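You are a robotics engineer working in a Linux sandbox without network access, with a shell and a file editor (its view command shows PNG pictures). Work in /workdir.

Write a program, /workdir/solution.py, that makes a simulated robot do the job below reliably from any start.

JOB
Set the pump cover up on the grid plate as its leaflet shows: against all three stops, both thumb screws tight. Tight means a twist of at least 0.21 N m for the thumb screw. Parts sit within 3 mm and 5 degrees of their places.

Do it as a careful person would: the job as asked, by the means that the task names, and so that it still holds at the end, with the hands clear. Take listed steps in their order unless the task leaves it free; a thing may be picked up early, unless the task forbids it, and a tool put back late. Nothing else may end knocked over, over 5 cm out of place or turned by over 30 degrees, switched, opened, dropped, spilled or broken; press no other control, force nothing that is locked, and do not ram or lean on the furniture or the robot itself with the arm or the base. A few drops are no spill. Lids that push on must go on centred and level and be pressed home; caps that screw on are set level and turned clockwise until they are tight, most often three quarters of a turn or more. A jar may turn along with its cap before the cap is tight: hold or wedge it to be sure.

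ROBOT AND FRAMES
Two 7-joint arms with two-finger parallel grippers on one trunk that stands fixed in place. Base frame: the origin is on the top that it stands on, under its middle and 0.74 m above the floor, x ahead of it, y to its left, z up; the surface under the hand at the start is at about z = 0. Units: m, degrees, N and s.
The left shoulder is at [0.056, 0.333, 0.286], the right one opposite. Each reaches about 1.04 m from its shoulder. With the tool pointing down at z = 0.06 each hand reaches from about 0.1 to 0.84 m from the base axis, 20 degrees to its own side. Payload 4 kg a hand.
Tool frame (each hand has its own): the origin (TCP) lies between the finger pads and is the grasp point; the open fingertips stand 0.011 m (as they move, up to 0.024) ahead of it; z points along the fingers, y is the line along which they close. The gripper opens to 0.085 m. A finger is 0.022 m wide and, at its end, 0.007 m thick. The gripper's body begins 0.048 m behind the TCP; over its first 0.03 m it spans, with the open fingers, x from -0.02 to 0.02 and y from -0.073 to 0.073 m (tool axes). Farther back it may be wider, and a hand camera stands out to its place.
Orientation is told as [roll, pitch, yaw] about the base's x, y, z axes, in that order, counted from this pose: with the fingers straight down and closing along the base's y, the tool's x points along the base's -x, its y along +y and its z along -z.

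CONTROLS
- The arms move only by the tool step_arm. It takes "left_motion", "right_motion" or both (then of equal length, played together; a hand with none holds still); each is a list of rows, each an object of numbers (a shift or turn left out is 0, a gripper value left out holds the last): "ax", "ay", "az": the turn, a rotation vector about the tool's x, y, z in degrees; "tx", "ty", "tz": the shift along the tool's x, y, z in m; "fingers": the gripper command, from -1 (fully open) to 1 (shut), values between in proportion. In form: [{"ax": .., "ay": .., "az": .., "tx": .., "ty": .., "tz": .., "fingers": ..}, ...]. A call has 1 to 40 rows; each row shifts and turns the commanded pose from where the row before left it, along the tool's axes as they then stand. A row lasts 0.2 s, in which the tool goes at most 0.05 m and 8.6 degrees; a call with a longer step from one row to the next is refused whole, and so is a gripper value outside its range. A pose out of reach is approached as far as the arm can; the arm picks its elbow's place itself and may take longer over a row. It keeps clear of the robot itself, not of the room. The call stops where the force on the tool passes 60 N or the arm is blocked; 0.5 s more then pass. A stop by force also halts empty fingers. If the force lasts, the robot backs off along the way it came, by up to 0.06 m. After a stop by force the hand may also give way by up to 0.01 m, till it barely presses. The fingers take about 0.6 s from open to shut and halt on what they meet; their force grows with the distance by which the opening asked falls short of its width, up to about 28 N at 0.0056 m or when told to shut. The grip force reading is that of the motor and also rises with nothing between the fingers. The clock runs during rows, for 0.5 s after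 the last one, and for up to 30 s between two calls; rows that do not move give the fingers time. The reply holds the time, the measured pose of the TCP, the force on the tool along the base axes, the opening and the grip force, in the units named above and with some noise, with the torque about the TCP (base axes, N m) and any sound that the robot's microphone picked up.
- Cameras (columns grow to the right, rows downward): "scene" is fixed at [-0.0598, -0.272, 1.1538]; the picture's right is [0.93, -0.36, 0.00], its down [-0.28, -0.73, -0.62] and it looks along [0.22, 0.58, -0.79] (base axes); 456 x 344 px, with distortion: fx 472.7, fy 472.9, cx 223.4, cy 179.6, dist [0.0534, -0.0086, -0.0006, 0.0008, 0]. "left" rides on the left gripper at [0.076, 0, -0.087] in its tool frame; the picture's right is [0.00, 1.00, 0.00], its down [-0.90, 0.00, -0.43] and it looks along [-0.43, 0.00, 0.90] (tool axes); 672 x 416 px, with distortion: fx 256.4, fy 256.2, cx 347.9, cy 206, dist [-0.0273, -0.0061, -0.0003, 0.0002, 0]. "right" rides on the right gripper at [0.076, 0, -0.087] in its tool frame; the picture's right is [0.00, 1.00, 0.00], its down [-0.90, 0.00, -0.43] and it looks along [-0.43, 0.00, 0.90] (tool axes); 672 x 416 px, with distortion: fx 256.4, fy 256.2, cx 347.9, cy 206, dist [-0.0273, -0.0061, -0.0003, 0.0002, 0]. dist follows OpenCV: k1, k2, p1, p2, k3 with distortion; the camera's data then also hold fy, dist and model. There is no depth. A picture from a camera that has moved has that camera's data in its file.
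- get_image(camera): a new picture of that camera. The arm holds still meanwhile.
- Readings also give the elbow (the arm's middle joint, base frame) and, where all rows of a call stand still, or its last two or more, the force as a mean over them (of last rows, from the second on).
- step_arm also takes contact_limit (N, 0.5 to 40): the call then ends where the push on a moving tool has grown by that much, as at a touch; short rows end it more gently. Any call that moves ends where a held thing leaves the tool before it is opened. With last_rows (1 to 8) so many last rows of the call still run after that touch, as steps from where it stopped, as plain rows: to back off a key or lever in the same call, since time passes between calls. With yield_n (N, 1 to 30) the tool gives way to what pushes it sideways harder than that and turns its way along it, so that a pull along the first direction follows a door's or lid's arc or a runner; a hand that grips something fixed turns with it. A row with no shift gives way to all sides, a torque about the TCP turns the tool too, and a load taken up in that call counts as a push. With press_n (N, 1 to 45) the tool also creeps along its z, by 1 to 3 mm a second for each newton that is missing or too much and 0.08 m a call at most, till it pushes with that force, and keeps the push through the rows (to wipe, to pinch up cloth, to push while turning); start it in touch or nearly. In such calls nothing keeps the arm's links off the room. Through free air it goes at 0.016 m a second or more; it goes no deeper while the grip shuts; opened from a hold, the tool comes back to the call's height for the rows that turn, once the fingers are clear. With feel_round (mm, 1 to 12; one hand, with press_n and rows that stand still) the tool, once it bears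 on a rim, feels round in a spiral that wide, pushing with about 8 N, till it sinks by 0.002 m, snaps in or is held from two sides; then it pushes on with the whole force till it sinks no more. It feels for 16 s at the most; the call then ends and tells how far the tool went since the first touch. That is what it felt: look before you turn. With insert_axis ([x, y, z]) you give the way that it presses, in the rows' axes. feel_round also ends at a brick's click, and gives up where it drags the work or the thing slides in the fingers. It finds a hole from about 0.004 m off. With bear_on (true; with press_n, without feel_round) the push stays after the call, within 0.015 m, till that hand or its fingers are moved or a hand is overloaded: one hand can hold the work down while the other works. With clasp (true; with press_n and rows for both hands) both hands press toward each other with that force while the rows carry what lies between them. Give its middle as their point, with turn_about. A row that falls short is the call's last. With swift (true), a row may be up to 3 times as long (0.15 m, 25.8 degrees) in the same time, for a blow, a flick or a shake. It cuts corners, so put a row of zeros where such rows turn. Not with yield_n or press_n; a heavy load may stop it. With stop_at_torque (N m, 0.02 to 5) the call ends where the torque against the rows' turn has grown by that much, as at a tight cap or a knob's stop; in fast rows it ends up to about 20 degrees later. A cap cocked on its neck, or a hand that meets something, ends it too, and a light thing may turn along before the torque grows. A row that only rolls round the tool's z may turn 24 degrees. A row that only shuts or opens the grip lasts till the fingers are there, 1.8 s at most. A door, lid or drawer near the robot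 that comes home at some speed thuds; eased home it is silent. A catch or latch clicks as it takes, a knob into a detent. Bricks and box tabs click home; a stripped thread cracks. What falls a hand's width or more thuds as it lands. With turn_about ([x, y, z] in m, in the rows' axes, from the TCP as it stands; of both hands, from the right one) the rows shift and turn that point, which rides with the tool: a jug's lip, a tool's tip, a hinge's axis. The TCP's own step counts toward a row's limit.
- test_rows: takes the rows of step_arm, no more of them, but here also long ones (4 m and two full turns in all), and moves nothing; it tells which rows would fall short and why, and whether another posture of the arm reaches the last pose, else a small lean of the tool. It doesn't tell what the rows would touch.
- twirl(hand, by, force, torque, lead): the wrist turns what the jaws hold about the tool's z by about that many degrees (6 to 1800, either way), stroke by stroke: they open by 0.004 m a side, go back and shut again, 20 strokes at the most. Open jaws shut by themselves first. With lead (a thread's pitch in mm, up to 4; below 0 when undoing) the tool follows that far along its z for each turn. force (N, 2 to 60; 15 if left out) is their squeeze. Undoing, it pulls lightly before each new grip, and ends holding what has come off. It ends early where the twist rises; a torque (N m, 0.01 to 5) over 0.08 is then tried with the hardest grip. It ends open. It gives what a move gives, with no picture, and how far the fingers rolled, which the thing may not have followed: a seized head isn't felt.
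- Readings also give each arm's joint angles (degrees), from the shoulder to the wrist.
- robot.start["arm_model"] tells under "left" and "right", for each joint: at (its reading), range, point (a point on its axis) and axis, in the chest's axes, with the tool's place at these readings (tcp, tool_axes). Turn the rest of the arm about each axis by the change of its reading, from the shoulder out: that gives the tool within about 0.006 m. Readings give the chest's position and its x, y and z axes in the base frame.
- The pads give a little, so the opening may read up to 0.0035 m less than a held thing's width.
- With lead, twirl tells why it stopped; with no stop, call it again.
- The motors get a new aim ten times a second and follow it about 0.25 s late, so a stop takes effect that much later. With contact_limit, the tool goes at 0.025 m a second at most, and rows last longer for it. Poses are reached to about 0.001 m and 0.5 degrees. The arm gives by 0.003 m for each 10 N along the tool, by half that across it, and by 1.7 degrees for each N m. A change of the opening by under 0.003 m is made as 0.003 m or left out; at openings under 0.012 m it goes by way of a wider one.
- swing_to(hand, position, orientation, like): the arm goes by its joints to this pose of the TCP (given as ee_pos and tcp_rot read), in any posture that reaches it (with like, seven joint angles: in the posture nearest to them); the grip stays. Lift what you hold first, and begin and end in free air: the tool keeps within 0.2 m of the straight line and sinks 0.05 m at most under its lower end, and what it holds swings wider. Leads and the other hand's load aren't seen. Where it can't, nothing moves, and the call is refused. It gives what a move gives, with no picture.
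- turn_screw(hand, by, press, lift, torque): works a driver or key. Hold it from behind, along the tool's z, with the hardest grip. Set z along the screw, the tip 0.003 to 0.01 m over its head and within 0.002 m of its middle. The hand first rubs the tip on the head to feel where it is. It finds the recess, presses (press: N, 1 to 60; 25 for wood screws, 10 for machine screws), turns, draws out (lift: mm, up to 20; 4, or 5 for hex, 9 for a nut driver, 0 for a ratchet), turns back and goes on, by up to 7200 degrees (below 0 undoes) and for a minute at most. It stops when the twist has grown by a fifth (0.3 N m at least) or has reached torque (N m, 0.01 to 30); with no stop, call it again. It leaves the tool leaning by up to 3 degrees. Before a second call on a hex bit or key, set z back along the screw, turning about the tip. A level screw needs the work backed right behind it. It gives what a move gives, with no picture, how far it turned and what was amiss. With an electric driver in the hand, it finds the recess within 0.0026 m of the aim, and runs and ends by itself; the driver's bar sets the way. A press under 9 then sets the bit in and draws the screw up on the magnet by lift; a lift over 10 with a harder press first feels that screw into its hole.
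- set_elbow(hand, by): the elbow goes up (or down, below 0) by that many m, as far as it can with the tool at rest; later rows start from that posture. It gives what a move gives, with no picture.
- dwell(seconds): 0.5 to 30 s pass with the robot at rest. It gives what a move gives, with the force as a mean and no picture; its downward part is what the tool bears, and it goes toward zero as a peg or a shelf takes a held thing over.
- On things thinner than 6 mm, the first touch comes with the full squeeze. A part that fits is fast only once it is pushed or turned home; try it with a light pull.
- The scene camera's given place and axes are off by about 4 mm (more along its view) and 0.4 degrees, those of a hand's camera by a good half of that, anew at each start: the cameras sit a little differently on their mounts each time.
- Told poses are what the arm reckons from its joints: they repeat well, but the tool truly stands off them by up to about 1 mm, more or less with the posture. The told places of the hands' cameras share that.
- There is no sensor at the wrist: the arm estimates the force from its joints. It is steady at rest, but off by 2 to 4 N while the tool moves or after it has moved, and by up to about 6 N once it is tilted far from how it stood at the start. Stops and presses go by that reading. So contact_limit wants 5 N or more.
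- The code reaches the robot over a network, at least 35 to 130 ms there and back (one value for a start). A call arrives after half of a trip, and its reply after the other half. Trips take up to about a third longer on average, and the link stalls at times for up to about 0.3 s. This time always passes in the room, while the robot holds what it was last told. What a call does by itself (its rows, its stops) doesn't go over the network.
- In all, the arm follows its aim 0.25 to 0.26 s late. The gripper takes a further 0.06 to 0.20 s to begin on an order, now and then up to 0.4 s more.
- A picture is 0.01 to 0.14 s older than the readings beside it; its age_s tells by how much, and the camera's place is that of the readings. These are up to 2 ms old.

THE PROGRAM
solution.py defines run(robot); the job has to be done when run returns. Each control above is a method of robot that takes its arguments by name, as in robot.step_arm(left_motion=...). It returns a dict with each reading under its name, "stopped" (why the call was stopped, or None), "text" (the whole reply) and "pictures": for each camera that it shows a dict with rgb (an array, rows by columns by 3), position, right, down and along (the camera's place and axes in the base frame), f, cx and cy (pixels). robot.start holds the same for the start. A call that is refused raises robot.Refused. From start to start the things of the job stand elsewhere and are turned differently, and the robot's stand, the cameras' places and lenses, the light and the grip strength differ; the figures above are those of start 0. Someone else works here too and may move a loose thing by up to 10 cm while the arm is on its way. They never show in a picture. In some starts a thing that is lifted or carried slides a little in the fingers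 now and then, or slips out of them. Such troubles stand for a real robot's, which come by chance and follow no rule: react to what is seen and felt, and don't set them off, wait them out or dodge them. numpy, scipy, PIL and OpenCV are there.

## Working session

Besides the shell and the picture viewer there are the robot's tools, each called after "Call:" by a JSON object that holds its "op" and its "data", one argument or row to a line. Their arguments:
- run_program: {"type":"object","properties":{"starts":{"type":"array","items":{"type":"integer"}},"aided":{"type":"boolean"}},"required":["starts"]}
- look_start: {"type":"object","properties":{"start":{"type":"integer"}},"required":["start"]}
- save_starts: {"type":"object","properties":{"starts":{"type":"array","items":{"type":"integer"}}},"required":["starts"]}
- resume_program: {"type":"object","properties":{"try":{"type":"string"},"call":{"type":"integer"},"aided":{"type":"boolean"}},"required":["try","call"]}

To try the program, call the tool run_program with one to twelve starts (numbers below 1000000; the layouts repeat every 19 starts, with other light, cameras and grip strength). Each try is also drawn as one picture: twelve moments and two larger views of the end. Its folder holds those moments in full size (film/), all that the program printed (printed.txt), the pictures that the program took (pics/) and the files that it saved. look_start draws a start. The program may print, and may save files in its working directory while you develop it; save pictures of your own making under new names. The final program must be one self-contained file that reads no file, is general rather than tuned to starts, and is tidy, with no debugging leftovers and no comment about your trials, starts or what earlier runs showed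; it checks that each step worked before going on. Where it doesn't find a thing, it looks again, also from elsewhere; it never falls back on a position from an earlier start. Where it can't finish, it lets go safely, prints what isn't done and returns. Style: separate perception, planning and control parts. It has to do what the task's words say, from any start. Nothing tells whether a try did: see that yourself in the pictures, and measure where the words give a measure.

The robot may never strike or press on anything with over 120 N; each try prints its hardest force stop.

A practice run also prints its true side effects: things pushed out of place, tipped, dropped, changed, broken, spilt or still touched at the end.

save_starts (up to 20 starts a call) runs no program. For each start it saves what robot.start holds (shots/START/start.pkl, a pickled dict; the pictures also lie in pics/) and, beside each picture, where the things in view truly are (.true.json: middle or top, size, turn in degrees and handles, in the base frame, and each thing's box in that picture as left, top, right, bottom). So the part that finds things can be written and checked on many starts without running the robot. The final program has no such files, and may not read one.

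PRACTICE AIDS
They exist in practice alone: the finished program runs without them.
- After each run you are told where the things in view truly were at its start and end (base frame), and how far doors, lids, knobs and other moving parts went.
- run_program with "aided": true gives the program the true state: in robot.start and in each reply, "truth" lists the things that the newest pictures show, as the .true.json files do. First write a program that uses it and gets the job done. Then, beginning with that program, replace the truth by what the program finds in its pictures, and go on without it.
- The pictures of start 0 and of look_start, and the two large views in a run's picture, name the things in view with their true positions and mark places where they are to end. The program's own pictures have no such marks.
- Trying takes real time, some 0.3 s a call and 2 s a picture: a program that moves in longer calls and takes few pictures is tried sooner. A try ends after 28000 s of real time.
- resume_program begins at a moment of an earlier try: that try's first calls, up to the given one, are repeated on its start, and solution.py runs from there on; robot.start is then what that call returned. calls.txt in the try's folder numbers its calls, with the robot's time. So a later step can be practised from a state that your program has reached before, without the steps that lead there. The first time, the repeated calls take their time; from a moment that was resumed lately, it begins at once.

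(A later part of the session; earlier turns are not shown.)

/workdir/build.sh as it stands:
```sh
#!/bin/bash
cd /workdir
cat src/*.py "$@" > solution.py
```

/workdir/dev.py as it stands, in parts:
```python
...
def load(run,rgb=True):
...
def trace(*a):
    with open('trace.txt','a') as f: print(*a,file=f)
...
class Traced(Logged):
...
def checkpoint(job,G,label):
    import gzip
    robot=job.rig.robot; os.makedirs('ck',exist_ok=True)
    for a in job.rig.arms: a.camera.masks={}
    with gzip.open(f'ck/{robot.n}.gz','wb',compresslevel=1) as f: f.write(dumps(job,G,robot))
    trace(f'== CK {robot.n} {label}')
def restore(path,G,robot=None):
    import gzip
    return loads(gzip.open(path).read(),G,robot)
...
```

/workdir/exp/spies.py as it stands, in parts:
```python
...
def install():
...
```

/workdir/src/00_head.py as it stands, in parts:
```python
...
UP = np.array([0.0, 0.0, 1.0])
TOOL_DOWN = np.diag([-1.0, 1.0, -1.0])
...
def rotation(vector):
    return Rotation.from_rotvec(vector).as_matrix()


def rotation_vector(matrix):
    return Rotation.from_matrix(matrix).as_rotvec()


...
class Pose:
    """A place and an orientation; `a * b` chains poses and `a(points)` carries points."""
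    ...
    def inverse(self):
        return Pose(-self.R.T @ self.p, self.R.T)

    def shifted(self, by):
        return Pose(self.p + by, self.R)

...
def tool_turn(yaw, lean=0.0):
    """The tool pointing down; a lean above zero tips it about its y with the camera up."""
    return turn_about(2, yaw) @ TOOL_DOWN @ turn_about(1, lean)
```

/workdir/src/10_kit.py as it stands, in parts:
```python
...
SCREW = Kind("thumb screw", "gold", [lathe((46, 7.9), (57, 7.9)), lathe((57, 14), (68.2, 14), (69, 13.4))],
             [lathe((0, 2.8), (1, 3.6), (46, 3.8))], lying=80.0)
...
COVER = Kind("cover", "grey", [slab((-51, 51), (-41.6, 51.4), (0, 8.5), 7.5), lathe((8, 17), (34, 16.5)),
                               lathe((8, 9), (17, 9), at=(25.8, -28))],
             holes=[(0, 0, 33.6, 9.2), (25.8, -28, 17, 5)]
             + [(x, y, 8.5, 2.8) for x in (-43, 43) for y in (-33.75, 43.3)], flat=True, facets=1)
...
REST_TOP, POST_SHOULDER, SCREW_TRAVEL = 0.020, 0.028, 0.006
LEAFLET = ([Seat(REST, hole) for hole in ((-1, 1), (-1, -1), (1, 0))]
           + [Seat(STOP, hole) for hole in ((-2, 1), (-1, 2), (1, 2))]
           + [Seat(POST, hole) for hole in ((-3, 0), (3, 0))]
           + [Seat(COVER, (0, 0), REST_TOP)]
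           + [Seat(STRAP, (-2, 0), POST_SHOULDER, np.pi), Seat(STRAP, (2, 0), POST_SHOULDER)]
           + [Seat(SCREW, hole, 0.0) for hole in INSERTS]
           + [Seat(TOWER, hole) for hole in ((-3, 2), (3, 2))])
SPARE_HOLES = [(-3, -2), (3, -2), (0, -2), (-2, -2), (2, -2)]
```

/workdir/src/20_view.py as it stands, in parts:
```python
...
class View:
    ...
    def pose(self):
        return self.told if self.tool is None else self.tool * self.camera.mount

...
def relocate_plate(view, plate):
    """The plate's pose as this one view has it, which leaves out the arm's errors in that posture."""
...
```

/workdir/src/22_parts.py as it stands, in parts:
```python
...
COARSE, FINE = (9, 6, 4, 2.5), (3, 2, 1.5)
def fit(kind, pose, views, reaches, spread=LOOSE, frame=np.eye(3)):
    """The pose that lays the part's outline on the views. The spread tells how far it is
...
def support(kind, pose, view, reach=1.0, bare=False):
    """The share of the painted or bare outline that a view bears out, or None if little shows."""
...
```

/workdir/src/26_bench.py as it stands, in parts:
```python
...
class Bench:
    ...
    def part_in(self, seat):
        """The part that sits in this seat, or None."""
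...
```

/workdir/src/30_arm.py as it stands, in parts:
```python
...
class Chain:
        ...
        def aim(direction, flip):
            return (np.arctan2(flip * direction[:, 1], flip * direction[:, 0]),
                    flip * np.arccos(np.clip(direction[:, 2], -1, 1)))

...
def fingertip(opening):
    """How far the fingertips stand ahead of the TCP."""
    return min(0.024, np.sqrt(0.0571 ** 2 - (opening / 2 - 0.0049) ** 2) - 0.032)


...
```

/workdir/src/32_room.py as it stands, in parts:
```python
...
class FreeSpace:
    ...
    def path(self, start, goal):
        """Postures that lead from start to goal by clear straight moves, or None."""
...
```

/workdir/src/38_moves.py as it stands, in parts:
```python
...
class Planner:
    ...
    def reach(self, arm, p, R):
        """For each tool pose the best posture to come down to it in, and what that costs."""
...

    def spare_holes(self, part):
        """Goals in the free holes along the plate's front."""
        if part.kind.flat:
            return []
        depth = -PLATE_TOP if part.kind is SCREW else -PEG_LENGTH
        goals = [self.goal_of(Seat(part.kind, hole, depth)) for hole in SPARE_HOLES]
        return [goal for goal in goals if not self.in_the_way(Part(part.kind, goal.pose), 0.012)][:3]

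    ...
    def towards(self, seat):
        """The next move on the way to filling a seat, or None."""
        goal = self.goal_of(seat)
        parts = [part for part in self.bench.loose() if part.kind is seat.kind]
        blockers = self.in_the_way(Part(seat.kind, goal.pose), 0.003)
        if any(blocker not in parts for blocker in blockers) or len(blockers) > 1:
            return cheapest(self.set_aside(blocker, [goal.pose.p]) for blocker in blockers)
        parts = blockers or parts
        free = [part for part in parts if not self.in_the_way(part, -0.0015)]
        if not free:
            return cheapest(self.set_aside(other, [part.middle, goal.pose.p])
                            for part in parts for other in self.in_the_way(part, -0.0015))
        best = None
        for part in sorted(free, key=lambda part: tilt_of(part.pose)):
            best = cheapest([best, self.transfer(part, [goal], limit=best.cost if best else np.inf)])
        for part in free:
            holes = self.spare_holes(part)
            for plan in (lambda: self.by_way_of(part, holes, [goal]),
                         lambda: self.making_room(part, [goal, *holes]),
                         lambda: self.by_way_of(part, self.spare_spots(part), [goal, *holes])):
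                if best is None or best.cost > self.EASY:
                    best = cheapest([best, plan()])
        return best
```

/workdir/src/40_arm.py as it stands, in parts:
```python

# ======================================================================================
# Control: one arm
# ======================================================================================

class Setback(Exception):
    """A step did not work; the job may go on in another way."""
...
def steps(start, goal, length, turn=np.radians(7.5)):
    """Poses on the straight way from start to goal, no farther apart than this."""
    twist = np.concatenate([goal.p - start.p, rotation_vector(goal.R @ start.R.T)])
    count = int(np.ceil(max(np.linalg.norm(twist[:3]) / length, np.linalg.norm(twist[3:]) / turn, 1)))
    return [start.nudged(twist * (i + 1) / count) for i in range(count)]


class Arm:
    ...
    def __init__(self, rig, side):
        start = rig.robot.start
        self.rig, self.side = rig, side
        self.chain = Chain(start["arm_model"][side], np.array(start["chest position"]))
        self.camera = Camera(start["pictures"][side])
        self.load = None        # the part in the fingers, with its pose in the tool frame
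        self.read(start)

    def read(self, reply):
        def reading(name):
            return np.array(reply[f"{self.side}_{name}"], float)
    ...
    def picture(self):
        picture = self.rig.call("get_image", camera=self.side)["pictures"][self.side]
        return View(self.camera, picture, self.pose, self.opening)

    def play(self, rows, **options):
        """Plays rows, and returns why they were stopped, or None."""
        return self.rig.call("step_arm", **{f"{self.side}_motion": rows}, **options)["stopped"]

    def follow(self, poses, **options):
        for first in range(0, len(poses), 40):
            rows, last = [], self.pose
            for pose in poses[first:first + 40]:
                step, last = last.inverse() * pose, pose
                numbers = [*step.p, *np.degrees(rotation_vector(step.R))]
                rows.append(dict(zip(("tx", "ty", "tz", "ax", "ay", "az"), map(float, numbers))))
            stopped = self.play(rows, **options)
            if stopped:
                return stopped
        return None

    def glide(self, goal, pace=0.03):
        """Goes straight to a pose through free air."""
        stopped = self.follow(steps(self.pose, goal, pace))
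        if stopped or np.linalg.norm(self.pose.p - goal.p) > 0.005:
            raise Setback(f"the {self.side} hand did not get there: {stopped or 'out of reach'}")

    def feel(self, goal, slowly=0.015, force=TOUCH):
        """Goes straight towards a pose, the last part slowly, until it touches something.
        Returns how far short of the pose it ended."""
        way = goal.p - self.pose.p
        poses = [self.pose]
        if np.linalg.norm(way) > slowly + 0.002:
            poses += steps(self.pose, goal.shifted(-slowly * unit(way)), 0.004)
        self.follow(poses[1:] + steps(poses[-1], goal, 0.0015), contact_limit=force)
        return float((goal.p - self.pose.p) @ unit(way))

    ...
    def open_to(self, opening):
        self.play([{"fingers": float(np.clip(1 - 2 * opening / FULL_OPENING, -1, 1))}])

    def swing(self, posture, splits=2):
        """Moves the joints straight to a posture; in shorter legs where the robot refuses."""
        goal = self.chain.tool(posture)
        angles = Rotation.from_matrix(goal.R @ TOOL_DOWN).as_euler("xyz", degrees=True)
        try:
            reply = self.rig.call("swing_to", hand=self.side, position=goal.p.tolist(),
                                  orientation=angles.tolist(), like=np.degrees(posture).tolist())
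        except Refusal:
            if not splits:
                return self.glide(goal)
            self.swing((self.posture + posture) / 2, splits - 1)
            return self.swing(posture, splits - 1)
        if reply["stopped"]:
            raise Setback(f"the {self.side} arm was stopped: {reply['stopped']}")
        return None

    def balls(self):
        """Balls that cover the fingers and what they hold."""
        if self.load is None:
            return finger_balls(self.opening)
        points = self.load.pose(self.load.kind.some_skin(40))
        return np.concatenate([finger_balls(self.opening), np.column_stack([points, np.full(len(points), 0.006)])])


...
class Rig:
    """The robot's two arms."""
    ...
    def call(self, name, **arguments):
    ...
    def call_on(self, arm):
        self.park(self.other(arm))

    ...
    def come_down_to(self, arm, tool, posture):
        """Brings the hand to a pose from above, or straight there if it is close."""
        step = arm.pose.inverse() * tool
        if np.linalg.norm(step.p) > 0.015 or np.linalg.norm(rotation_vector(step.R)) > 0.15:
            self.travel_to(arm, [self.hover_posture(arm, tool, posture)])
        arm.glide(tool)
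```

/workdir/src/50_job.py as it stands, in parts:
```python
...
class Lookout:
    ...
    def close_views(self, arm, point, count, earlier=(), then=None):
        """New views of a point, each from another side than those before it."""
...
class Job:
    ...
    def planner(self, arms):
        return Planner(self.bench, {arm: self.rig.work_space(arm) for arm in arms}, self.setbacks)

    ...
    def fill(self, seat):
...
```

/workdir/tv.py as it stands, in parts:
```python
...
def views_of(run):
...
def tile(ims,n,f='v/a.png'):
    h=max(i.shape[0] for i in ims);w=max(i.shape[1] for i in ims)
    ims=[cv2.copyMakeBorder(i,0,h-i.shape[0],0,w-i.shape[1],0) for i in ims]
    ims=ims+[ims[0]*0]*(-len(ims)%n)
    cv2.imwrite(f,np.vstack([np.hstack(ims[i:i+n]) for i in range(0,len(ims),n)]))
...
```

```bash
cd /workdir && grep -v '^  #' runs/009_start3/trace.txt | cut -c1-260 | head -120
```

```text
[calibrate 0.7s] right (array([0.3127, 0.0699, 0.0159]), np.float64(-89.93)) mount d[0.4, -0.6, -4.2] r[0.0, 0.2, 0.0]
[calibrate 0.3s] left (array([0.3131, 0.0699, 0.0158]), np.float64(-90.1)) mount d[0.3, -0.2, -1.1] r[-0.1, -0.1, 0.0]
[take_stock 10.7s] 18 views, 2 holders; rest [-130, 45, 7] T0; rest [-296, -135, 7] T0; rest [-189, 179, 8] T0; stop [-142, 82, 17] T0; stop [-329, 7, 15] T0; stop [-106, -111, 16] T0; heel post [288, -117, 11] T0; heel post [110, 107, 12] T0; cover [-5, 170, 
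== CK 40 rest at hole (-1, 1)
[towards 1.5s] l rest (-0.189,0.179) T0 -> (-1, 1) w20 lean -0/0 gap 8.0/8.0 cost 1.6
[identify 0.2s] 0.69 T0 d[0.2, 2.0, -0.5] r[0.0, -0.0, -22.2]
[sighted 1.3s] l rest (-0.191,0.179) T0 -> (-1, 1) w20 lean 0/0 gap 8.0/8.0 cost 1.4
[in_hand 0.1s] d[-1.0, 0.0, -0.2] r[0.0, -0.2, 0.0] like 0.27 agree 0.5835194837428642
[in_hand 0.1s] d[-0.4, -0.2, 1.1] r[0.0, -0.3, -0.0] like 0.88 agree 0.8842383107088989
[relocate_plate 0.1s] d[0.3, 0.2, 0.2] r[0.0, 0.0, 0.0] holes 15
[place 0.3s] ended d[0.0, 0.4, -1.2] r[-0.1, 0.3, -0.1]
== CK 64 rest at hole (-1, -1)
[towards 1.2s] r rest (-0.130,0.045) T0 -> (-1, -1) w20 lean -0/0 gap 8.0/8.0 cost 2.0
[identify 0.2s] 0.82 T0 d[-0.4, 0.3, -0.2] r[0.0, 0.0, -5.1]
[sighted 1.3s] r rest (-0.130,0.044) T0 -> (-1, -1) w20 lean -0/0 gap 8.0/8.0 cost 1.8
[in_hand 0.1s] d[-0.6, -0.0, 0.0] r[-0.0, -0.3, -0.0] like 0.94 agree 0.9597385620915033
[in_hand 0.1s] d[0.4, -0.0, -0.4] r[-0.0, 0.5, -0.0] like 0.97 agree 1.0
[relocate_plate 0.1s] d[0.4, 0.1, -0.0] r[0.0, 0.0, 0.0] holes 12
[place 0.3s] ended d[-0.6, 0.2, -0.2] r[0.6, -0.1, 0.2]
== CK 88 rest at hole (1, 0)
[towards 1.3s] r rest (-0.296,-0.135) T0 -> (1, 0) w20 lean -15/-15 gap 8.0/8.0 cost 2.9
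[identify 0.3s] 0.92 T0 d[0.1, 0.1, 1.7] r[-0.0, 0.0, -118.7]
[sighted 1.5s] r rest (-0.296,-0.135) T0 -> (1, 0) w20 lean -15/-15 gap 8.0/8.0 cost 2.7
[in_hand 0.1s] d[0.0, 0.1, 0.5] r[-0.0, -0.2, -0.0] like 0.86 agree 0.9615384615384616
[in_hand 0.1s] d[-0.4, 0.0, 0.6] r[-0.0, -0.1, -0.0] like 0.96 agree 0.9729763700351935
[relocate_plate 0.1s] d[-0.0, 0.2, -0.0] r[0.0, 0.0, 0.0] holes 17
[place 0.3s] ended d[0.1, -0.1, -0.1] r[0.2, -0.0, -0.0]
== CK 112 stop at hole (-2, 1)
[towards 2.4s] r stop (-0.142,0.082) T0 -> (-2, 1) w16 lean -0/0 gap 8.0/8.0 cost 1.3
[identify 0.2s] 0.74 T0 d[-0.6, 0.4, -0.5] r[0.0, -0.0, 137.3]
[sighted 1.4s] r stop (-0.143,0.081) T0 -> (-2, 1) w16 lean -0/0 gap 8.0/8.0 cost 1.2
[in_hand 0.1s] d[-0.6, 0.2, -0.0] r[0.0, -0.3, -0.0] like 0.81 agree 0.8882604323780794
[in_hand 0.1s] d[0.1, 0.2, -0.0] r[-0.0, 0.4, -0.0] like 0.93 agree 0.9610356963298141
[relocate_plate 0.1s] d[0.2, 0.2, 0.5] r[0.0, 0.0, 0.0] holes 18
     TEXT  | 3, -0.0006, -0.0119] chest position: [-0.0002, -0.0, 0.2856] chest axes: [[1.0, 0.0, 0.0], [0.0, 1.0, 0.0], [0.0, 0.0, 1.0]] stopped in row 5 (right hand): it sank and bears again, or is held from two sides; the commanded pose is now the measured 
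[place 0.3s] ended d[-0.2, 0.8, -0.6] r[-0.2, -0.2, 0.3]
== CK 136 stop at hole (-1, 2)
[towards 1.3s] r stop (-0.106,-0.111) T0 -> (-1, 2) w16 lean 0/0 gap 8.0/8.0 cost 1.6
[identify 0.2s] 0.72 T0 d[-0.4, 0.2, 0.4] r[0.0, 0.0, -2.1]
[sighted 1.5s] r stop (-0.106,-0.111) T0 -> (-1, 2) w16 lean -0/0 gap 8.0/8.0 cost 1.5
[in_hand 0.1s] d[-0.3, 0.3, 0.0] r[0.0, -0.4, -0.0] like 0.82 agree 0.8024132730015082
[in_hand 0.1s] d[-0.2, -0.0, 0.0] r[0.1, 0.4, -0.0] like 0.94 agree 0.8637379002233805
[relocate_plate 0.1s] d[0.2, 0.1, 0.4] r[0.0, 0.0, 0.0] holes 17
[place 0.3s] ended d[-0.2, 0.8, -0.3] r[0.2, 0.4, 0.0]
== CK 159 stop at hole (1, 2)
[towards 1.0s] r stop (-0.329,0.007) T0 -> (1, 2) w16 lean -15/-15 gap 8.0/8.0 cost 2.5
[identify 0.2s] 0.87 T0 d[-0.6, 0.6, 1.3] r[0.0, -0.0, 25.4]
[sighted 1.5s] r stop (-0.329,0.006) T0 -> (1, 2) w16 lean -15/-15 gap 8.0/8.0 cost 2.5
[in_hand 0.1s] d[-0.4, 0.3, -0.0] r[0.0, -0.1, -0.0] like 0.94 agree 0.8506862745098038
[in_hand 0.1s] d[0.2, -0.1, -0.3] r[-0.0, -0.1, 0.0] like 1.00 agree 0.8482352941176471
[relocate_plate 0.0s] d[0.2, 0.5, -0.0] r[0.0, 0.0, 0.0] holes 14
[place 0.2s] ended d[-0.2, 0.8, 0.5] r[0.2, 0.1, -0.2]
== CK 183 heel post at hole (-3, 0)
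[towards 1.5s] r heel post (0.110,0.107) T0 -> (-3, 0) w18 lean -0/0 gap 8.0/8.0 cost 1.7
[identify 0.2s] 0.82 T0 d[-0.1, 1.0, 0.4] r[-0.0, -0.0, -13.8]
[sighted 1.1s] r heel post (0.109,0.107) T0 -> (-3, 0) w18 lean 0/0 gap 8.0/8.0 cost 1.6
[in_hand 0.1s] d[0.5, 0.2, -0.0] r[-0.0, 0.2, 0.0] like 0.93 agree 0.8111880046136102
[in_hand 0.1s] d[0.1, 0.1, -0.0] r[-0.0, -0.2, 0.0] like 0.92 agree 0.7891580161476355
[relocate_plate 0.1s] d[0.3, 0.3, -0.0] r[0.0, 0.0, -0.1] holes 14
[place 0.3s] ended d[-0.3, 0.3, 1.3] r[-0.4, -0.2, 0.1]
== CK 205 heel post at hole (3, 0)
[towards 0.6s] l heel post (0.288,-0.117) T0 -> (3, 0) w18 lean 0/0 gap 8.0/8.0 cost 1.7
[identify 0.1s] 0.70 T0 d[-0.5, -0.0, 0.8] r[-0.0, 0.0, 4.8]
[sighted 1.2s] l heel post (0.288,-0.117) T0 -> (3, 0) w18 lean -0/0 gap 8.0/8.0 cost 1.4
[in_hand 0.1s] d[-0.1, -0.0, 0.0] r[-0.0, -0.1, 0.0] like 0.85 agree 0.8746657754010695
[in_hand 0.1s] d[0.5, -0.0, -0.8] r[-0.0, 0.2, 0.0] like 0.97 agree 0.806345009914078
[relocate_plate 0.0s] d[0.3, 0.2, -0.1] r[0.0, 0.0, 0.1] holes 7
[place 0.2s] ended d[0.5, 0.3, 1.0] r[-0.1, -0.2, 0.0]
== CK 230 cover at hole (0, 0)
[towards 0.4s] r cover (-0.005,0.170) T0 -> (0, 0) w34 lean 0/0 gap 8.0/8.0 cost 1.4
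[identify 0.4s] 0.96 T0 d[-0.3, 0.2, -0.5] r[-0.0, 0.0, 0.2]
[sighted 1.1s] r cover (-0.005,0.169) T0 -> (0, 0) w34 lean 0/0 gap 8.0/8.0 cost 1.2
[in_hand 0.1s] d[-0.3, 0.0, 0.2] r[-0.0, 0.2, -0.1] like 0.63 agree 0.7749683392287873
[in_hand 0.1s] d[-0.0, -0.0, 0.1] r[-0.1, 0.1, -0.0] like 0.69 agree 0.6556618192934189
[relocate_plate 0.1s] d[-0.0, -0.1, -0.1] r[0.0, 0.0, 0.0] holes 11
[place 0.3s] ended d[-3.8, -2.7, 0.1] r[0.2, 0.1, 0.2]
== CK 253 strap at hole (-2, 0)
[towards 1.1s] r strap (-0.119,0.130) T0 -> (-2, 0) w20 lean -0/0 gap 8.0/4.5 cost 2.5
[identify 0.2s] 0.93 T0 d[-0.4, 0.1, -1.4] r[-0.0, 0.0, 0.0]
[sighted 0.9s] r strap (-0.119,0.130) T0 -> (-2, 0) w20 lean -0/0 gap 8.0/4.5 cost 2.4
[in_hand 0.1s] d[-1.0, 0.1, -0.2] r[0.0, -0.2, 0.1] like 0.75 agree 0.8682701894317049
[in_hand 0.1s] d[-0.4, -0.0, 2.1] r[-0.0, 1.7, -0.0] like 1.04 agree 0.9663682864450128
[relocate_plate 0.0s] d[0.2, -0.1, 0.3] r[0.0, 0.0, -0.0] holes 6
[place 0.2s] ended d[-0.1, -0.5, -1.1] r[-0.3, 0.2, 0.9]
== CK 274 strap at hole (2, 0)
[towards 0.4s] l strap (-0.264,0.154) T0 -> (2, 0) w20 lean 0/0 gap 8.0/8.0 cost 2.9
[identify 0.3s] 0.82 T0 d[-0.0, 1.5, -0.6] r[0.0, 0.0, -0.3]
[sighted 1.4s] l strap (-0.266,0.154) T0 -> (2, 0) w20 lean -0/0 gap 8.0/8.0 cost 2.7
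[in_hand 0.1s] d[-0.0, -0.1, 0.2] r[-0.0, -0.0, 0.0] like 0.91 agree 0.7560224089635855
[in_hand 0.1s] d[-0.3, -0.2, 3.1] r[-0.0, 0.4, -0.0] like 0.95 agree 0.8996110841030628
[relocate_plate 0.0s] d[-0.0, -0.1, -0.2] r[0.0, 0.0, 0.0] holes 6
[place 0.2s] ended d[0.2, -0.2, -0.3] r[-0.2, -0.1, 0.3]
== CK 298 end
```

View /workdir/runs/009_start3/film.png

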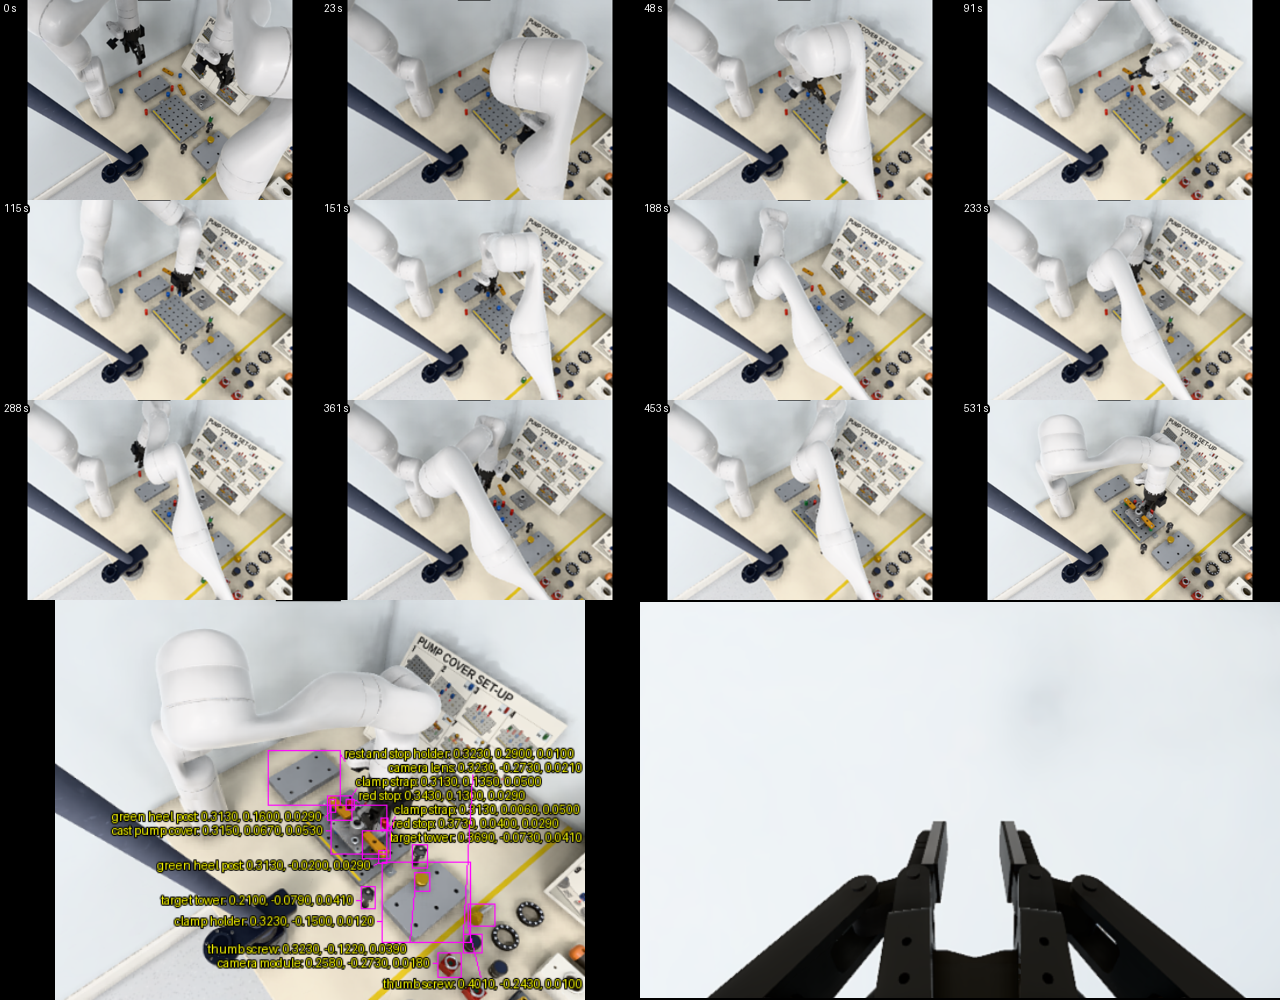

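```bash
cd /workdir && grep '^  #' runs/009_start3/trace.txt | sed -n '49,64p;124,136p;243,253p;264,274p' | cut -c1-230; ls runs/009_start3/pics/*.png | tail -22 | xargs -n1 basename | tr '\n' ' '
```

```text
  #49 img left
  #50 step_ l t102 1 [0.0, 0.0, 0.0] [0.16]  -> [493.0, 259.2, 120.0] [0.0, -0.2, -156.5] F[-2.0, 0.0, 1.0] o35.5
  #51 step_ l t103 2 [0.6, -1.4, 0.0]   -> [492.3, 260.6, 119.8] [0.1, -0.2, -148.7] F[0.0, -0.0, 1.0] o35.5
  #52 step_ l t109 27 [0.7, 0.1, 79.8]  {'contact_limit': 7.0} -> [492.5, 260.7, 40.2] [-0.2, 0.2, -148.7] F[-2.0, -1.0, 2.0] o35.5
  #53 step_ l t110 1 [0.0, 0.0, 0.0] [1.0]  -> [492.6, 260.7, 40.3] [-0.2, 0.2, -148.7] F[-2.0, -1.0, 2.0] o19.9
  #54 img left
  #55 step_ l t112 4 [0.1, -0.1, -30.0]   -> [493.4, 260.4, 70.8] [-0.1, 0.2, -148.7] F[-1.0, -2.0, 1.0] o19.9
  #56 step_ l t113 3 [0.3, -0.2, -88.3]   -> [492.7, 260.4, 159.0] [-0.2, 0.2, -148.8] F[-2.0, -1.0, 0.0] o19.9
  #57 swing l t115     -> [343.7, 100.2, 158.9] [0.2, 0.3, 180.0] F[-2.0, -1.0, 2.0] o19.9
  #58 step_ l t116 3 [-0.4, 0.1, 90.0]   -> [343.9, 99.9, 68.6] [-0.1, 0.8, -180.0] F[-1.0, -0.0, 1.0] o19.9
  #59 img left
  #60 step_ l t118 1 [0.4, -0.1, 5.4]   -> [345.1, 100.4, 63.5] [-0.1, 0.7, -180.0] F[-1.0, -1.0, 1.0] o19.9
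  #61 step_ l t121 14 [-0.9, 0.5, 20.3]  {'contact_limit': 7.0} -> [343.7, 100.2, 43.1] [0.3, 0.4, -180.0] F[-3.0, 0.0, 1.0] o19.9
  #62 step_ l t122 1 [0.0, 0.0, 0.0] [0.16]  -> [343.8, 100.2, 42.7] [0.2, 0.4, -180.0] F[-2.0, 1.0, -0.0] o35.2
  #63 step_ l t124 6 [0.0, 0.0, -80.0]   -> [343.0, 100.5, 122.4] [0.3, 0.5, -180.0] F[0.0, 0.0, 1.0] o35.2
  #64 img left
  #124 img right
  #125 step_ r t233 4 [-0.1, 0.1, -30.0]   -> [394.6, 212.7, 88.4] [0.1, -0.1, 170.5] F[-0.0, -1.0, -2.0] o16.0
  #126 step_ r t234 3 [-0.2, 0.2, -86.6]   -> [394.9, 212.2, 175.5] [-0.1, 0.0, 170.5] F[-0.0, 0.0, -1.0] o16.0
  #127 swing r t236     -> [342.1, 130.2, 175.1] [-0.1, 0.4, 165.2] F[0.0, 0.0, -1.0] o16.0
  #128 step_ r t238 3 [0.1, 0.0, 88.0]   -> [343.1, 129.4, 86.1] [0.2, 0.2, 164.7] F[0.0, 0.0, -0.0] o16.0
  #129 img right
  #130 step_ r t239 1 [-0.3, -1.0, 5.5]   -> [342.0, 130.8, 80.9] [0.0, -0.3, 165.2] F[0.0, -1.0, 0.0] o16.0
  #131 step_ r t241 14 [1.2, 0.1, 20.3]  {'contact_limit': 7.0} -> [343.1, 131.0, 72.8] [0.0, -0.3, 165.2] F[0.0, -2.0, 2.0] o16.0 STOP stopped in row 10 (right hand): the force on the tool changed by as much as was asked; the com
  #132 step_ r t244 5 [0.0, 0.0, 0.0]  {'press_n': 10.0, 'insert_axis': [0.01, 0.0, 1.0], 'feel_round': 4} -> [342.9, 130.6, 60.9] [-0.4, -0.3, 165.3] F[-1.0, -1.0, 2.0] o16.0 STOP stopped in row 5 (right hand): it sank and bears 
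  #133 step_ r t245 1 [0.0, 0.0, 0.3]  {'contact_limit': 7.0} -> [342.8, 130.7, 60.9] [-0.3, -0.2, 165.3] F[-1.0, -1.0, 2.0] o16.0
  #134 step_ r t246 1 [0.0, 0.0, 0.0] [0.25]  -> [342.9, 130.7, 60.9] [-0.3, -0.2, 165.3] F[-0.0, -0.0, 2.0] o31.5
  #135 step_ r t248 6 [0.0, 0.0, -80.0]   -> [343.2, 129.9, 140.8] [-0.4, -0.2, 165.3] F[-1.0, -1.0, -2.0] o31.5
  #136 img right
  #243 img right
  #244 step_ r t432 4 [0.1, -0.1, -30.0]   -> [479.2, 74.4, 64.9] [-0.2, 0.2, -3.5] F[1.0, 0.0, -3.0] o34.0
  #245 step_ r t433 3 [0.3, -0.3, -89.4]   -> [478.9, 74.0, 154.1] [-0.3, 0.3, -3.5] F[-2.0, -0.0, -4.0] o34.0
  #246 swing r t435     -> [310.0, 67.3, 153.9] [0.1, -0.1, 0.1] F[1.0, -1.0, -4.0] o34.0
  #247 step_ r t436 2 [0.2, 0.0, 51.1]   -> [309.7, 66.9, 102.2] [-0.2, 0.2, 0.1] F[0.0, -0.0, -1.0] o34.0
  #248 img right
  #249 step_ r t437 1 [-0.1, 0.4, 6.4]   -> [309.5, 68.2, 95.5] [0.1, 0.0, 0.0] F[-1.0, 0.0, -2.0] o34.0
  #250 step_ r t441 18 [-0.2, -0.9, 25.7]  {'contact_limit': 7.0} -> [309.2, 67.1, 71.2] [0.1, 0.0, 0.1] F[-1.0, 0.0, -2.0] o34.0
  #251 step_ r t442 1 [0.0, 0.0, 0.0] [-0.17]  -> [309.3, 67.1, 71.4] [0.2, 0.0, 0.1] F[-0.0, 0.0, -1.0] o49.6
  #252 step_ r t444 6 [0.0, 0.0, -80.0]   -> [309.6, 66.8, 150.9] [0.2, -0.1, 0.1] F[-1.0, -1.0, -2.0] o49.6
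  #253 img right
  #264 img right
  #265 step_ r t466 4 [-0.1, 0.0, -30.0]   -> [450.3, 210.7, 57.9] [0.0, -0.1, -108.1] F[-0.0, 0.0, -4.0] o19.9
  #266 step_ r t467 4 [-0.2, 0.0, -90.2]   -> [450.6, 210.6, 148.1] [0.0, 0.0, -108.1] F[-0.0, -1.0, -2.0] o19.9
  #267 swing r t470     -> [311.9, 158.2, 147.5] [0.1, 0.1, -90.1] F[-0.0, 0.0, -2.0] o19.9
  #268 step_ r t471 2 [0.4, 0.4, 51.2]   -> [312.7, 159.2, 96.0] [0.1, 0.1, -89.6] F[-1.0, -1.0, -2.0] o19.9
  #269 img right
  #270 step_ r t472 1 [0.5, -0.0, 5.1]   -> [312.6, 159.9, 90.5] [0.1, -1.5, -90.1] F[0.0, 0.0, -1.0] o19.9
  #271 step_ r t475 12 [0.3, 0.0, 17.6]  {'contact_limit': 7.0} -> [312.9, 158.9, 72.9] [-0.2, -1.8, -89.6] F[-1.0, 0.0, -0.0] o19.9
  #272 step_ r t476 1 [0.0, 0.0, 0.0] [0.32]  -> [312.9, 158.9, 72.9] [-0.2, -1.8, -89.6] F[-1.0, 0.0, 0.0] o29.3
  #273 step_ r t478 6 [0.0, 0.0, -80.0]   -> [313.7, 161.4, 152.8] [-0.1, -1.8, -89.6] F[-1.0, -0.0, -1.0] o29.3
  #274 img right
235_right.png 240_right.png 247_left.png 252_left.png 257_left.png 262_left.png 268_left.png 272_right.png 276_right.png 282_right.png 287_right.png 292_right.png 294_right.png 299_right.png 304_right.png 309_right.png 315_right.png 320_left.png 324_left.png 330_left.png 335_left.png 341_left.png 
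```

```bash
cd /workdir && cat > t4.py <<'EOF'
from tv import *
import sys
L=dev.load('runs/'+sys.argv[1],rgb=False);st=L[0][2]
class Rb: start=st
rig=Rig(Rb);aim={a:a.pose for a in rig.arms};E=[]
for i,(n,k,o) in enumerate(L[1:],1):
    if isinstance(o,str) or n=='get_image': continue
    a=rig.arms[0 if 'left_motion' in k or k.get('hand')=='left' else 1]
    q0=a.posture; p0=a.pose
    for b in rig.arms: b.read(o)
    if n=='swing_to':
        aim[a]=Pose(np.array(k['position']),Rotation.from_euler('xyz',k['orientation'],degrees=True).as_matrix()@TOOL_DOWN)
    elif o['stopped'] or 'press_n' in k: aim[a]=a.pose; continue
    else:
        for r in k[a.side+'_motion']:
            aim[a]=aim[a]*Pose(np.array([r.get(x,0) for x in('tx','ty','tz')]),rotation(np.radians([r.get(x,0) for x in('ax','ay','az')])))
    e=(a.pose.p-aim[a].p)*1e3; er=np.degrees(rotation_vector(a.pose.R@aim[a].R.T))
    kind='swing' if n=='swing_to' else 'grip' if 'fingers' in k[a.side+'_motion'][0] else 'feel' if 'contact_limit' in k else 'glide'
    E.append((kind,e,er,np.linalg.norm(a.pose.p-p0.p)))
    if 48<i<64 or 124<i<136: print(i,kind,e.round(1),er.round(1))
for kind in('swing','glide','feel','grip'):
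    e=np.array([x[1] for x in E if x[0]==kind]);r=np.array([x[2] for x in E if x[0]==kind]);print(kind,len(e),'rms',np.sqrt((e**2).mean(0)).round(2),'max',np.abs(e).max(0).round(1),np.sqrt((r**2).mean(0)).round(2))
EOF
python3 t4.py 009_start3; python3 - <<'EOF'
import sys; sys.path.insert(0,'/workdir')
import os; os.chdir('/workdir')
from tv import *
rig,V,st=views_of('runs/009_start3')
for v in V[-55:]: pass
idx=[i for i,v in enumerate(V) if 0.012<1]
print(len(V))
ims=[v.rgb[60:416,150:550,::-1] for v in [V[i] for i in (20,21,22,35,36,37,-13,-12,-11,-8,-7,-6)]]
tile(ims,3)
EOF
```

```text
50 grip [0.1 0.3 0.1] [ 0.  -0.1 -0. ]
51 glide [-0.6  0.2 -0.1] [-0.1  0.   0.1]
52 feel [-1.  -0.1  0.2] [ 0.1 -0.   0.1]
53 grip [-0.9 -0.1  0.3] [ 0.1 -0.   0.1]
55 glide [-0.1 -0.5  0.8] [ 0.  -0.1  0.1]
56 glide [-1.  -0.5  0.7] [ 0.1 -0.   0. ]
57 swing [-0.1  0.3 -0.2] [-0.2  0.1  0. ]
58 glide [-0.3  0.  -0.5] [-0.1 -0.3  0.1]
60 glide [ 0.4  0.4 -0.2] [ 0.  -0.2  0. ]
61 feel [-0.2  0.7 -0.3] [-0.3  0.1  0. ]
62 grip [-0.1  0.7 -0.7] [-0.2  0.1  0. ]
63 glide [-0.1  0.9 -1. ] [-0.3  0.   0. ]
125 glide [ 0.2 -0.3  0.8] [-0.2  0.  -0.1]
126 glide [ 0.5 -0.5  1.3] [-0.  -0.1 -0.1]
127 swing [-0.6  0.1  0.5] [ 0.1 -0.2  0.2]
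128 glide [ 0.1 -0.6 -0.6] [-0.1 -0.1 -0.1]
130 glide [-1.  -0.2 -0.3] [-0.1  0.   0.1]
133 feel [-0.1  0.1  0.3] [-0.1 -0.1  0. ]
134 grip [0.  0.1 0.3] [-0.1 -0.1  0. ]
135 glide [ 0.  -0.1  0.2] [-0.  -0.1  0. ]
swing 72 rms [0.33 0.35 0.39] max [0.8 1.  1.4] [0.13 0.13 0.14]
glide 85 rms [0.42 0.47 0.46] max [1.2 1.3 1.3] [0.14 0.14 0.13]
feel 20 rms [0.36 0.41 0.66] max [1.  1.  1.6] [0.18 0.15 0.14]
grip 44 rms [0.32 0.33 0.44] max [0.9 0.9 1.6] [0.15 0.14 0.13]
73
```

View /workdir/v/a.png

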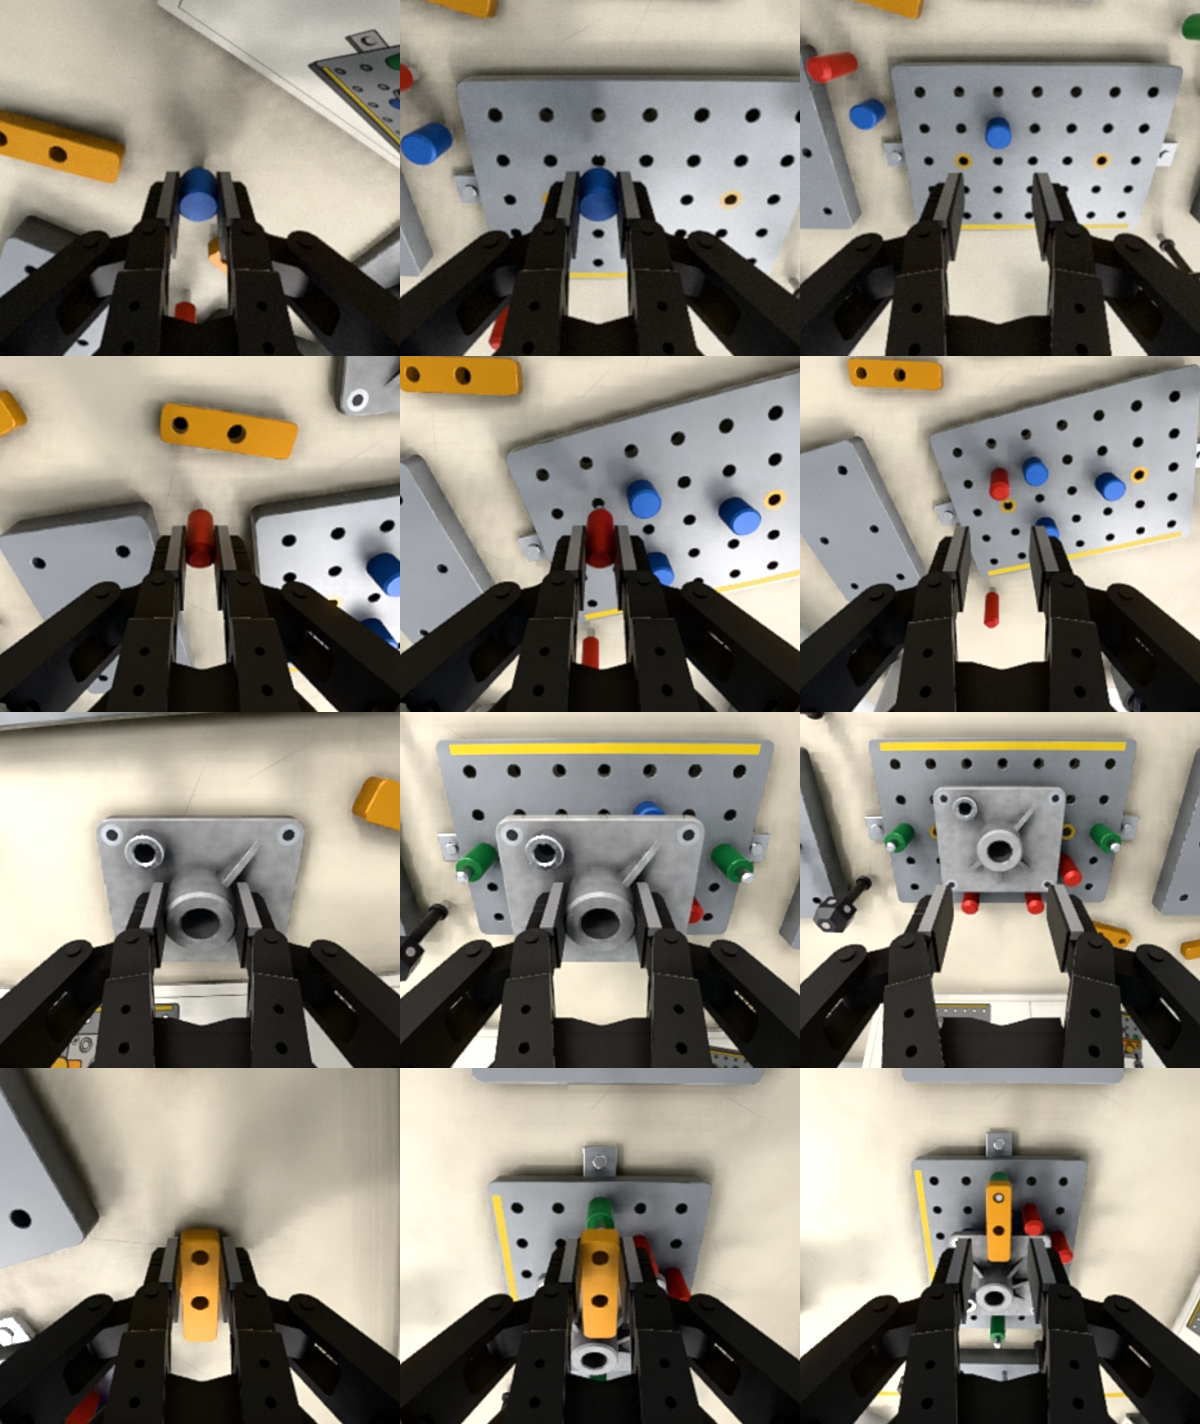

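```bash
cd /workdir && cat > ed.py <<'EOF'
def sub(p,old,new,count=1):
    p='/workdir/src/'+p; s=open(p).read(); assert old in s,(p,old); open(p,'w').write(s.replace(old,new,count))
def between(p,a,b,new):
    p='/workdir/src/'+p; s=open(p).read(); i=s.index(a); j=s.index(b,i) if b else len(s); open(p,'w').write(s[:i]+new+s[j:])
def add(p,new): open('/workdir/src/'+p,'a').write(new)
EOF
python3 - <<'EOF'
from ed import *
sub('40_arm.py','''        self.read(start)

''','''        self.read(start)
        self.aim = self.pose    # the commanded pose, from which rows count

''')
between('40_arm.py','    def play(self','    def glide','''    def play(self, rows, **options):
        """Plays rows, and returns why they were stopped, or None."""
        stopped = self.rig.call("step_arm", **{f"{self.side}_motion": rows}, **options)["stopped"]
        if stopped or "press_n" in options:
            self.aim = self.pose
        return stopped

    def follow(self, poses, **options):
        for first in range(0, len(poses), 40):
            rows = []
            for pose in poses[first:first + 40]:
                step, self.aim = self.aim.inverse() * pose, pose
                numbers = [*step.p, *np.degrees(rotation_vector(step.R))]
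                rows.append(dict(zip(("tx", "ty", "tz", "ax", "ay", "az"), map(float, numbers))))
            stopped = self.play(rows, **options)
            if stopped:
                return stopped
        return None

''')
sub('40_arm.py','''        stopped = self.follow(steps(self.pose, goal, pace))
        if stopped or np.linalg.norm(self.pose.p - goal.p) > 0.005:
            raise Setback(f"the {self.side} hand did not get there: {stopped or 'out of reach'}")
''','''        for _ in range(2):
            stopped = self.follow(steps(self.aim, goal, pace))
            if stopped:
                raise Setback(f"the {self.side} hand was stopped: {stopped}")
            if np.linalg.norm(self.pose.p - goal.p) < 0.0025:
                return
            self.aim = self.pose
        raise Setback(f"the {self.side} hand did not get there")
''')
sub('40_arm.py','''        way = goal.p - self.pose.p
        poses = [self.pose]
        if np.linalg.norm(way) > slowly + 0.002:
            poses += steps(self.pose,''','''        way = goal.p - self.aim.p
        poses = [self.aim]
        if np.linalg.norm(way) > slowly + 0.002:
            poses += steps(self.aim,''')
sub('40_arm.py','''        if reply["stopped"]:
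            raise Setback(f"the {self.side} arm was stopped''','''        self.aim = self.pose if reply["stopped"] else goal
        if reply["stopped"]:
            raise Setback(f"the {self.side} arm was stopped''')
sub('40_arm.py','''    def balls(self):''','''    def twirl(self, **arguments):
        reply = self.rig.call("twirl", hand=self.side, **arguments)
        self.aim = self.pose
        return reply

    def balls(self):''')
sub('10_kit.py','SPARE_HOLES = [(-3, -2), (3, -2), (0, -2), (-2, -2), (2, -2)]','SPARE_HOLES = [(-3, -2), (3, -2), (-2, -2), (2, -2), (0, -2)]')
sub('38_moves.py','''    def spare_holes(self, part):''','''    def upright_over(self, point, yaws):
        """The best arm, tool pose and posture for working straight down at a point."""
        R = np.array([tool_turn(yaw) for yaw in yaws])
        options = []
        for arm in self.spaces:
            postures, costs = self.reach(arm, np.tile(point, (len(R), 1)), R)
            options.append((costs.min(), arm, Pose(point, R[costs.argmin()]), postures[costs.argmin()]))
        cost, *choice = min(options, key=lambda option: option[0])
        if not np.isfinite(cost):
            raise Setback("neither arm reaches there")
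        return choice

    def spare_holes(self, part):''')
sub('38_moves.py',"goal.pose), 0.003)","goal.pose), 0.022 if seat.kind in (COVER, SCREW) else 0.003)")
sub('50_job.py','''

# ======================================================================================
# The job
''','''

PUSHES = [((0.0, -0.0422), (0, 1), 0.011), ((0.0515, 0.03), (-1, 0), 0.0075), ((0.0, -0.0422), (0, 1), 0.011)]


def push_cover_home(rig, arm, plate, tool, posture):
    """Slides the cover against the stops with the shut fingers: back, left, and back again.
    Each push names a point of the seated cover's edge, its direction, and half the fingers' depth."""
    arm.open_to(0.0)
    for i, (edge, direction, half) in enumerate(PUSHES):
        ahead = plate.R @ [*direction, 0]
        touching = Pose(plate([*edge, REST_TOP + 0.002 + fingertip(0.0)]) - half * ahead, tool.R)
        behind = touching.shifted(-0.009 * ahead)
        if i == 0:
            rig.come_down_to(arm, behind.shifted(0.045 * UP), posture)
        else:
            arm.glide(behind.shifted(0.045 * UP))
        clear = arm.feel(behind) < 0.003
        if clear:
            arm.feel(touching.shifted(0.004 * ahead), force=6.0)
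            arm.glide(behind)
        arm.glide(behind.shifted(0.045 * UP))
        if not clear:
            raise Setback("the fingers found no room beside the cover")


# ======================================================================================
# The job
''')
EOF
cat > exp/e4.py <<'EOF'

def run(robot):
    install(); robot=dev.Traced(robot); robot.n=253
    job=dev.restore('/workdir/runs/009_start3/ck/253.gz',G,robot); rig=job.rig; b=job.bench
    for a in rig.arms: a.aim=a.pose
    cover=[p for p in b.parts if p.kind is COVER][0]
    def measure(arm):
        for v in job.lookout.close_views(arm,cover.middle,3):
            pl=relocate_plate(v,job.lookout.plates[arm])
            p=fit(COVER,cover.pose,[v],COARSE+FINE,[.003,.003,.0003,1e-3,1e-3,.05])
            r=pl.inverse()*p; dev.trace('cover',(r.p*1e3).round(2),round(np.degrees(r.yaw),2),support(COVER,p,v))
    for k in range(2):
        arm,tool,q=job.planner(job.lookout.plates).upright_over(b.plate([0,0,.05]),[0,np.pi])
        rig.call_on(arm); push_cover_home(rig,arm,job.lookout.plates[arm],tool,q); arm.open_to(.085); measure(arm)
    cover.pose=b.plate*LEAFLET[8].pose
    for seat in LEAFLET[9:12]:
        dev.checkpoint(job,G,str(seat))
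        job.fill(seat)
    dev.checkpoint(job,G,'screw in')
    screw=b.part_in(seat)
    arm,tool,q=job.planner(job.lookout.plates).upright_over(b.plate(seat.pose([0,0,.053+.024])),np.radians(range(0,360,30)))
    rig.call_on(arm); arm.open_to(.04); rig.come_down_to(arm,tool.shifted(.04*UP),q); arm.picture(); arm.feel(tool); arm.picture()
    for k in range(3):
        r=arm.twirl(by=720,force=15,torque=.3,lead=1.25); dev.trace(r['text']); arm.picture()
        if r['stopped']: break
    arm.glide(arm.pose.shifted(.08*UP)); arm.picture()
EOF
./build.sh exp/spies.py exp/e4.py
```

```text
(no output)
```

Call:
{"op": "resume_program", "data": {
  "try": "009_start3",
  "call": 253
}}

```text
start 3: the program ran to its end; ended at 808 s after 140 calls; force stops 0; side effects: none; picture: runs/010_start3/film.png
truly, at the start (base frame, m): blue rest middle [0.358, 0.2, 0.017], turned -170.0 degrees; blue rest middle [0.178, 0.366, 0.017], turned -1.0 degrees; blue rest middle [0.492, 0.26, 0.017], turned 35.0 degrees; red stop middle [0.202, 0.176, 0.026], turned 119.0 degrees; red stop middle [0.32, 0.399, 0.026], turned 91.0 degrees; red stop middle [0.395, 0.212, 0.026], turned 146.0 degrees; cast pump cover middle [0.484, 0.075, 0.017], turned -94.0 degrees; green heel post middle [0.195, -0.218, 0.026], turned -178.0 degrees; target tower middle [0.369, -0.073, 0.041], turned -32.0 degrees; clamp strap middle [0.468, 0.335, 0.006], turned 104.0 degrees; green heel post middle [0.42, -0.04, 0.026], turned -48.0 degrees; target tower middle [0.21, -0.079, 0.041], turned 159.0 degrees; clamp strap middle [0.443, 0.189, 0.006], turned 72.0 degrees; thumb screw middle [0.323, -0.122, 0.039], turned -90.0 degrees; thumb screw middle [0.401, -0.243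, 0.01], turned 5.0 degrees; rest and stop holder middle [0.323, 0.29, 0.01], turned -90.0 degrees
truly, at the end (base frame, m): red stop middle [0.374, 0.1, 0.029], turned 97.0 degrees; red stop middle [0.374, 0.04, 0.029], turned 33.0 degrees; red stop middle [0.343, 0.131, 0.029], turned 141.0 degrees; cast pump cover middle [0.32, 0.072, 0.053], turned -90.0 degrees; green heel post middle [0.313, -0.02, 0.029], turned 157.0 degrees; target tower middle [0.369, -0.073, 0.041], turned -32.0 degrees; clamp strap middle [0.313, 0.006, 0.05], turned -90.0 degrees; green heel post middle [0.313, 0.16, 0.029], turned 32.0 degrees; target tower middle [0.21, -0.079, 0.041], turned 159.0 degrees; clamp strap middle [0.313, 0.134, 0.05], turned 90.0 degrees; thumb screw middle [0.313, 0.13, 0.045], turned -81.0 degrees; thumb screw middle [0.401, -0.243, 0.01], turned 5.0 degrees; rest and stop holder middle [0.323, 0.29, 0.01], turned -90.0 degrees; clamp holder middle [0.323, -0.15, 0.012], turned -90.0 degrees; set-up leaflet middle [0.651, 0.109, 0.133], turned -90.0 degrees; camera lens middle [0.323, -0.273, 0.021], turned -90.0 degrees
```

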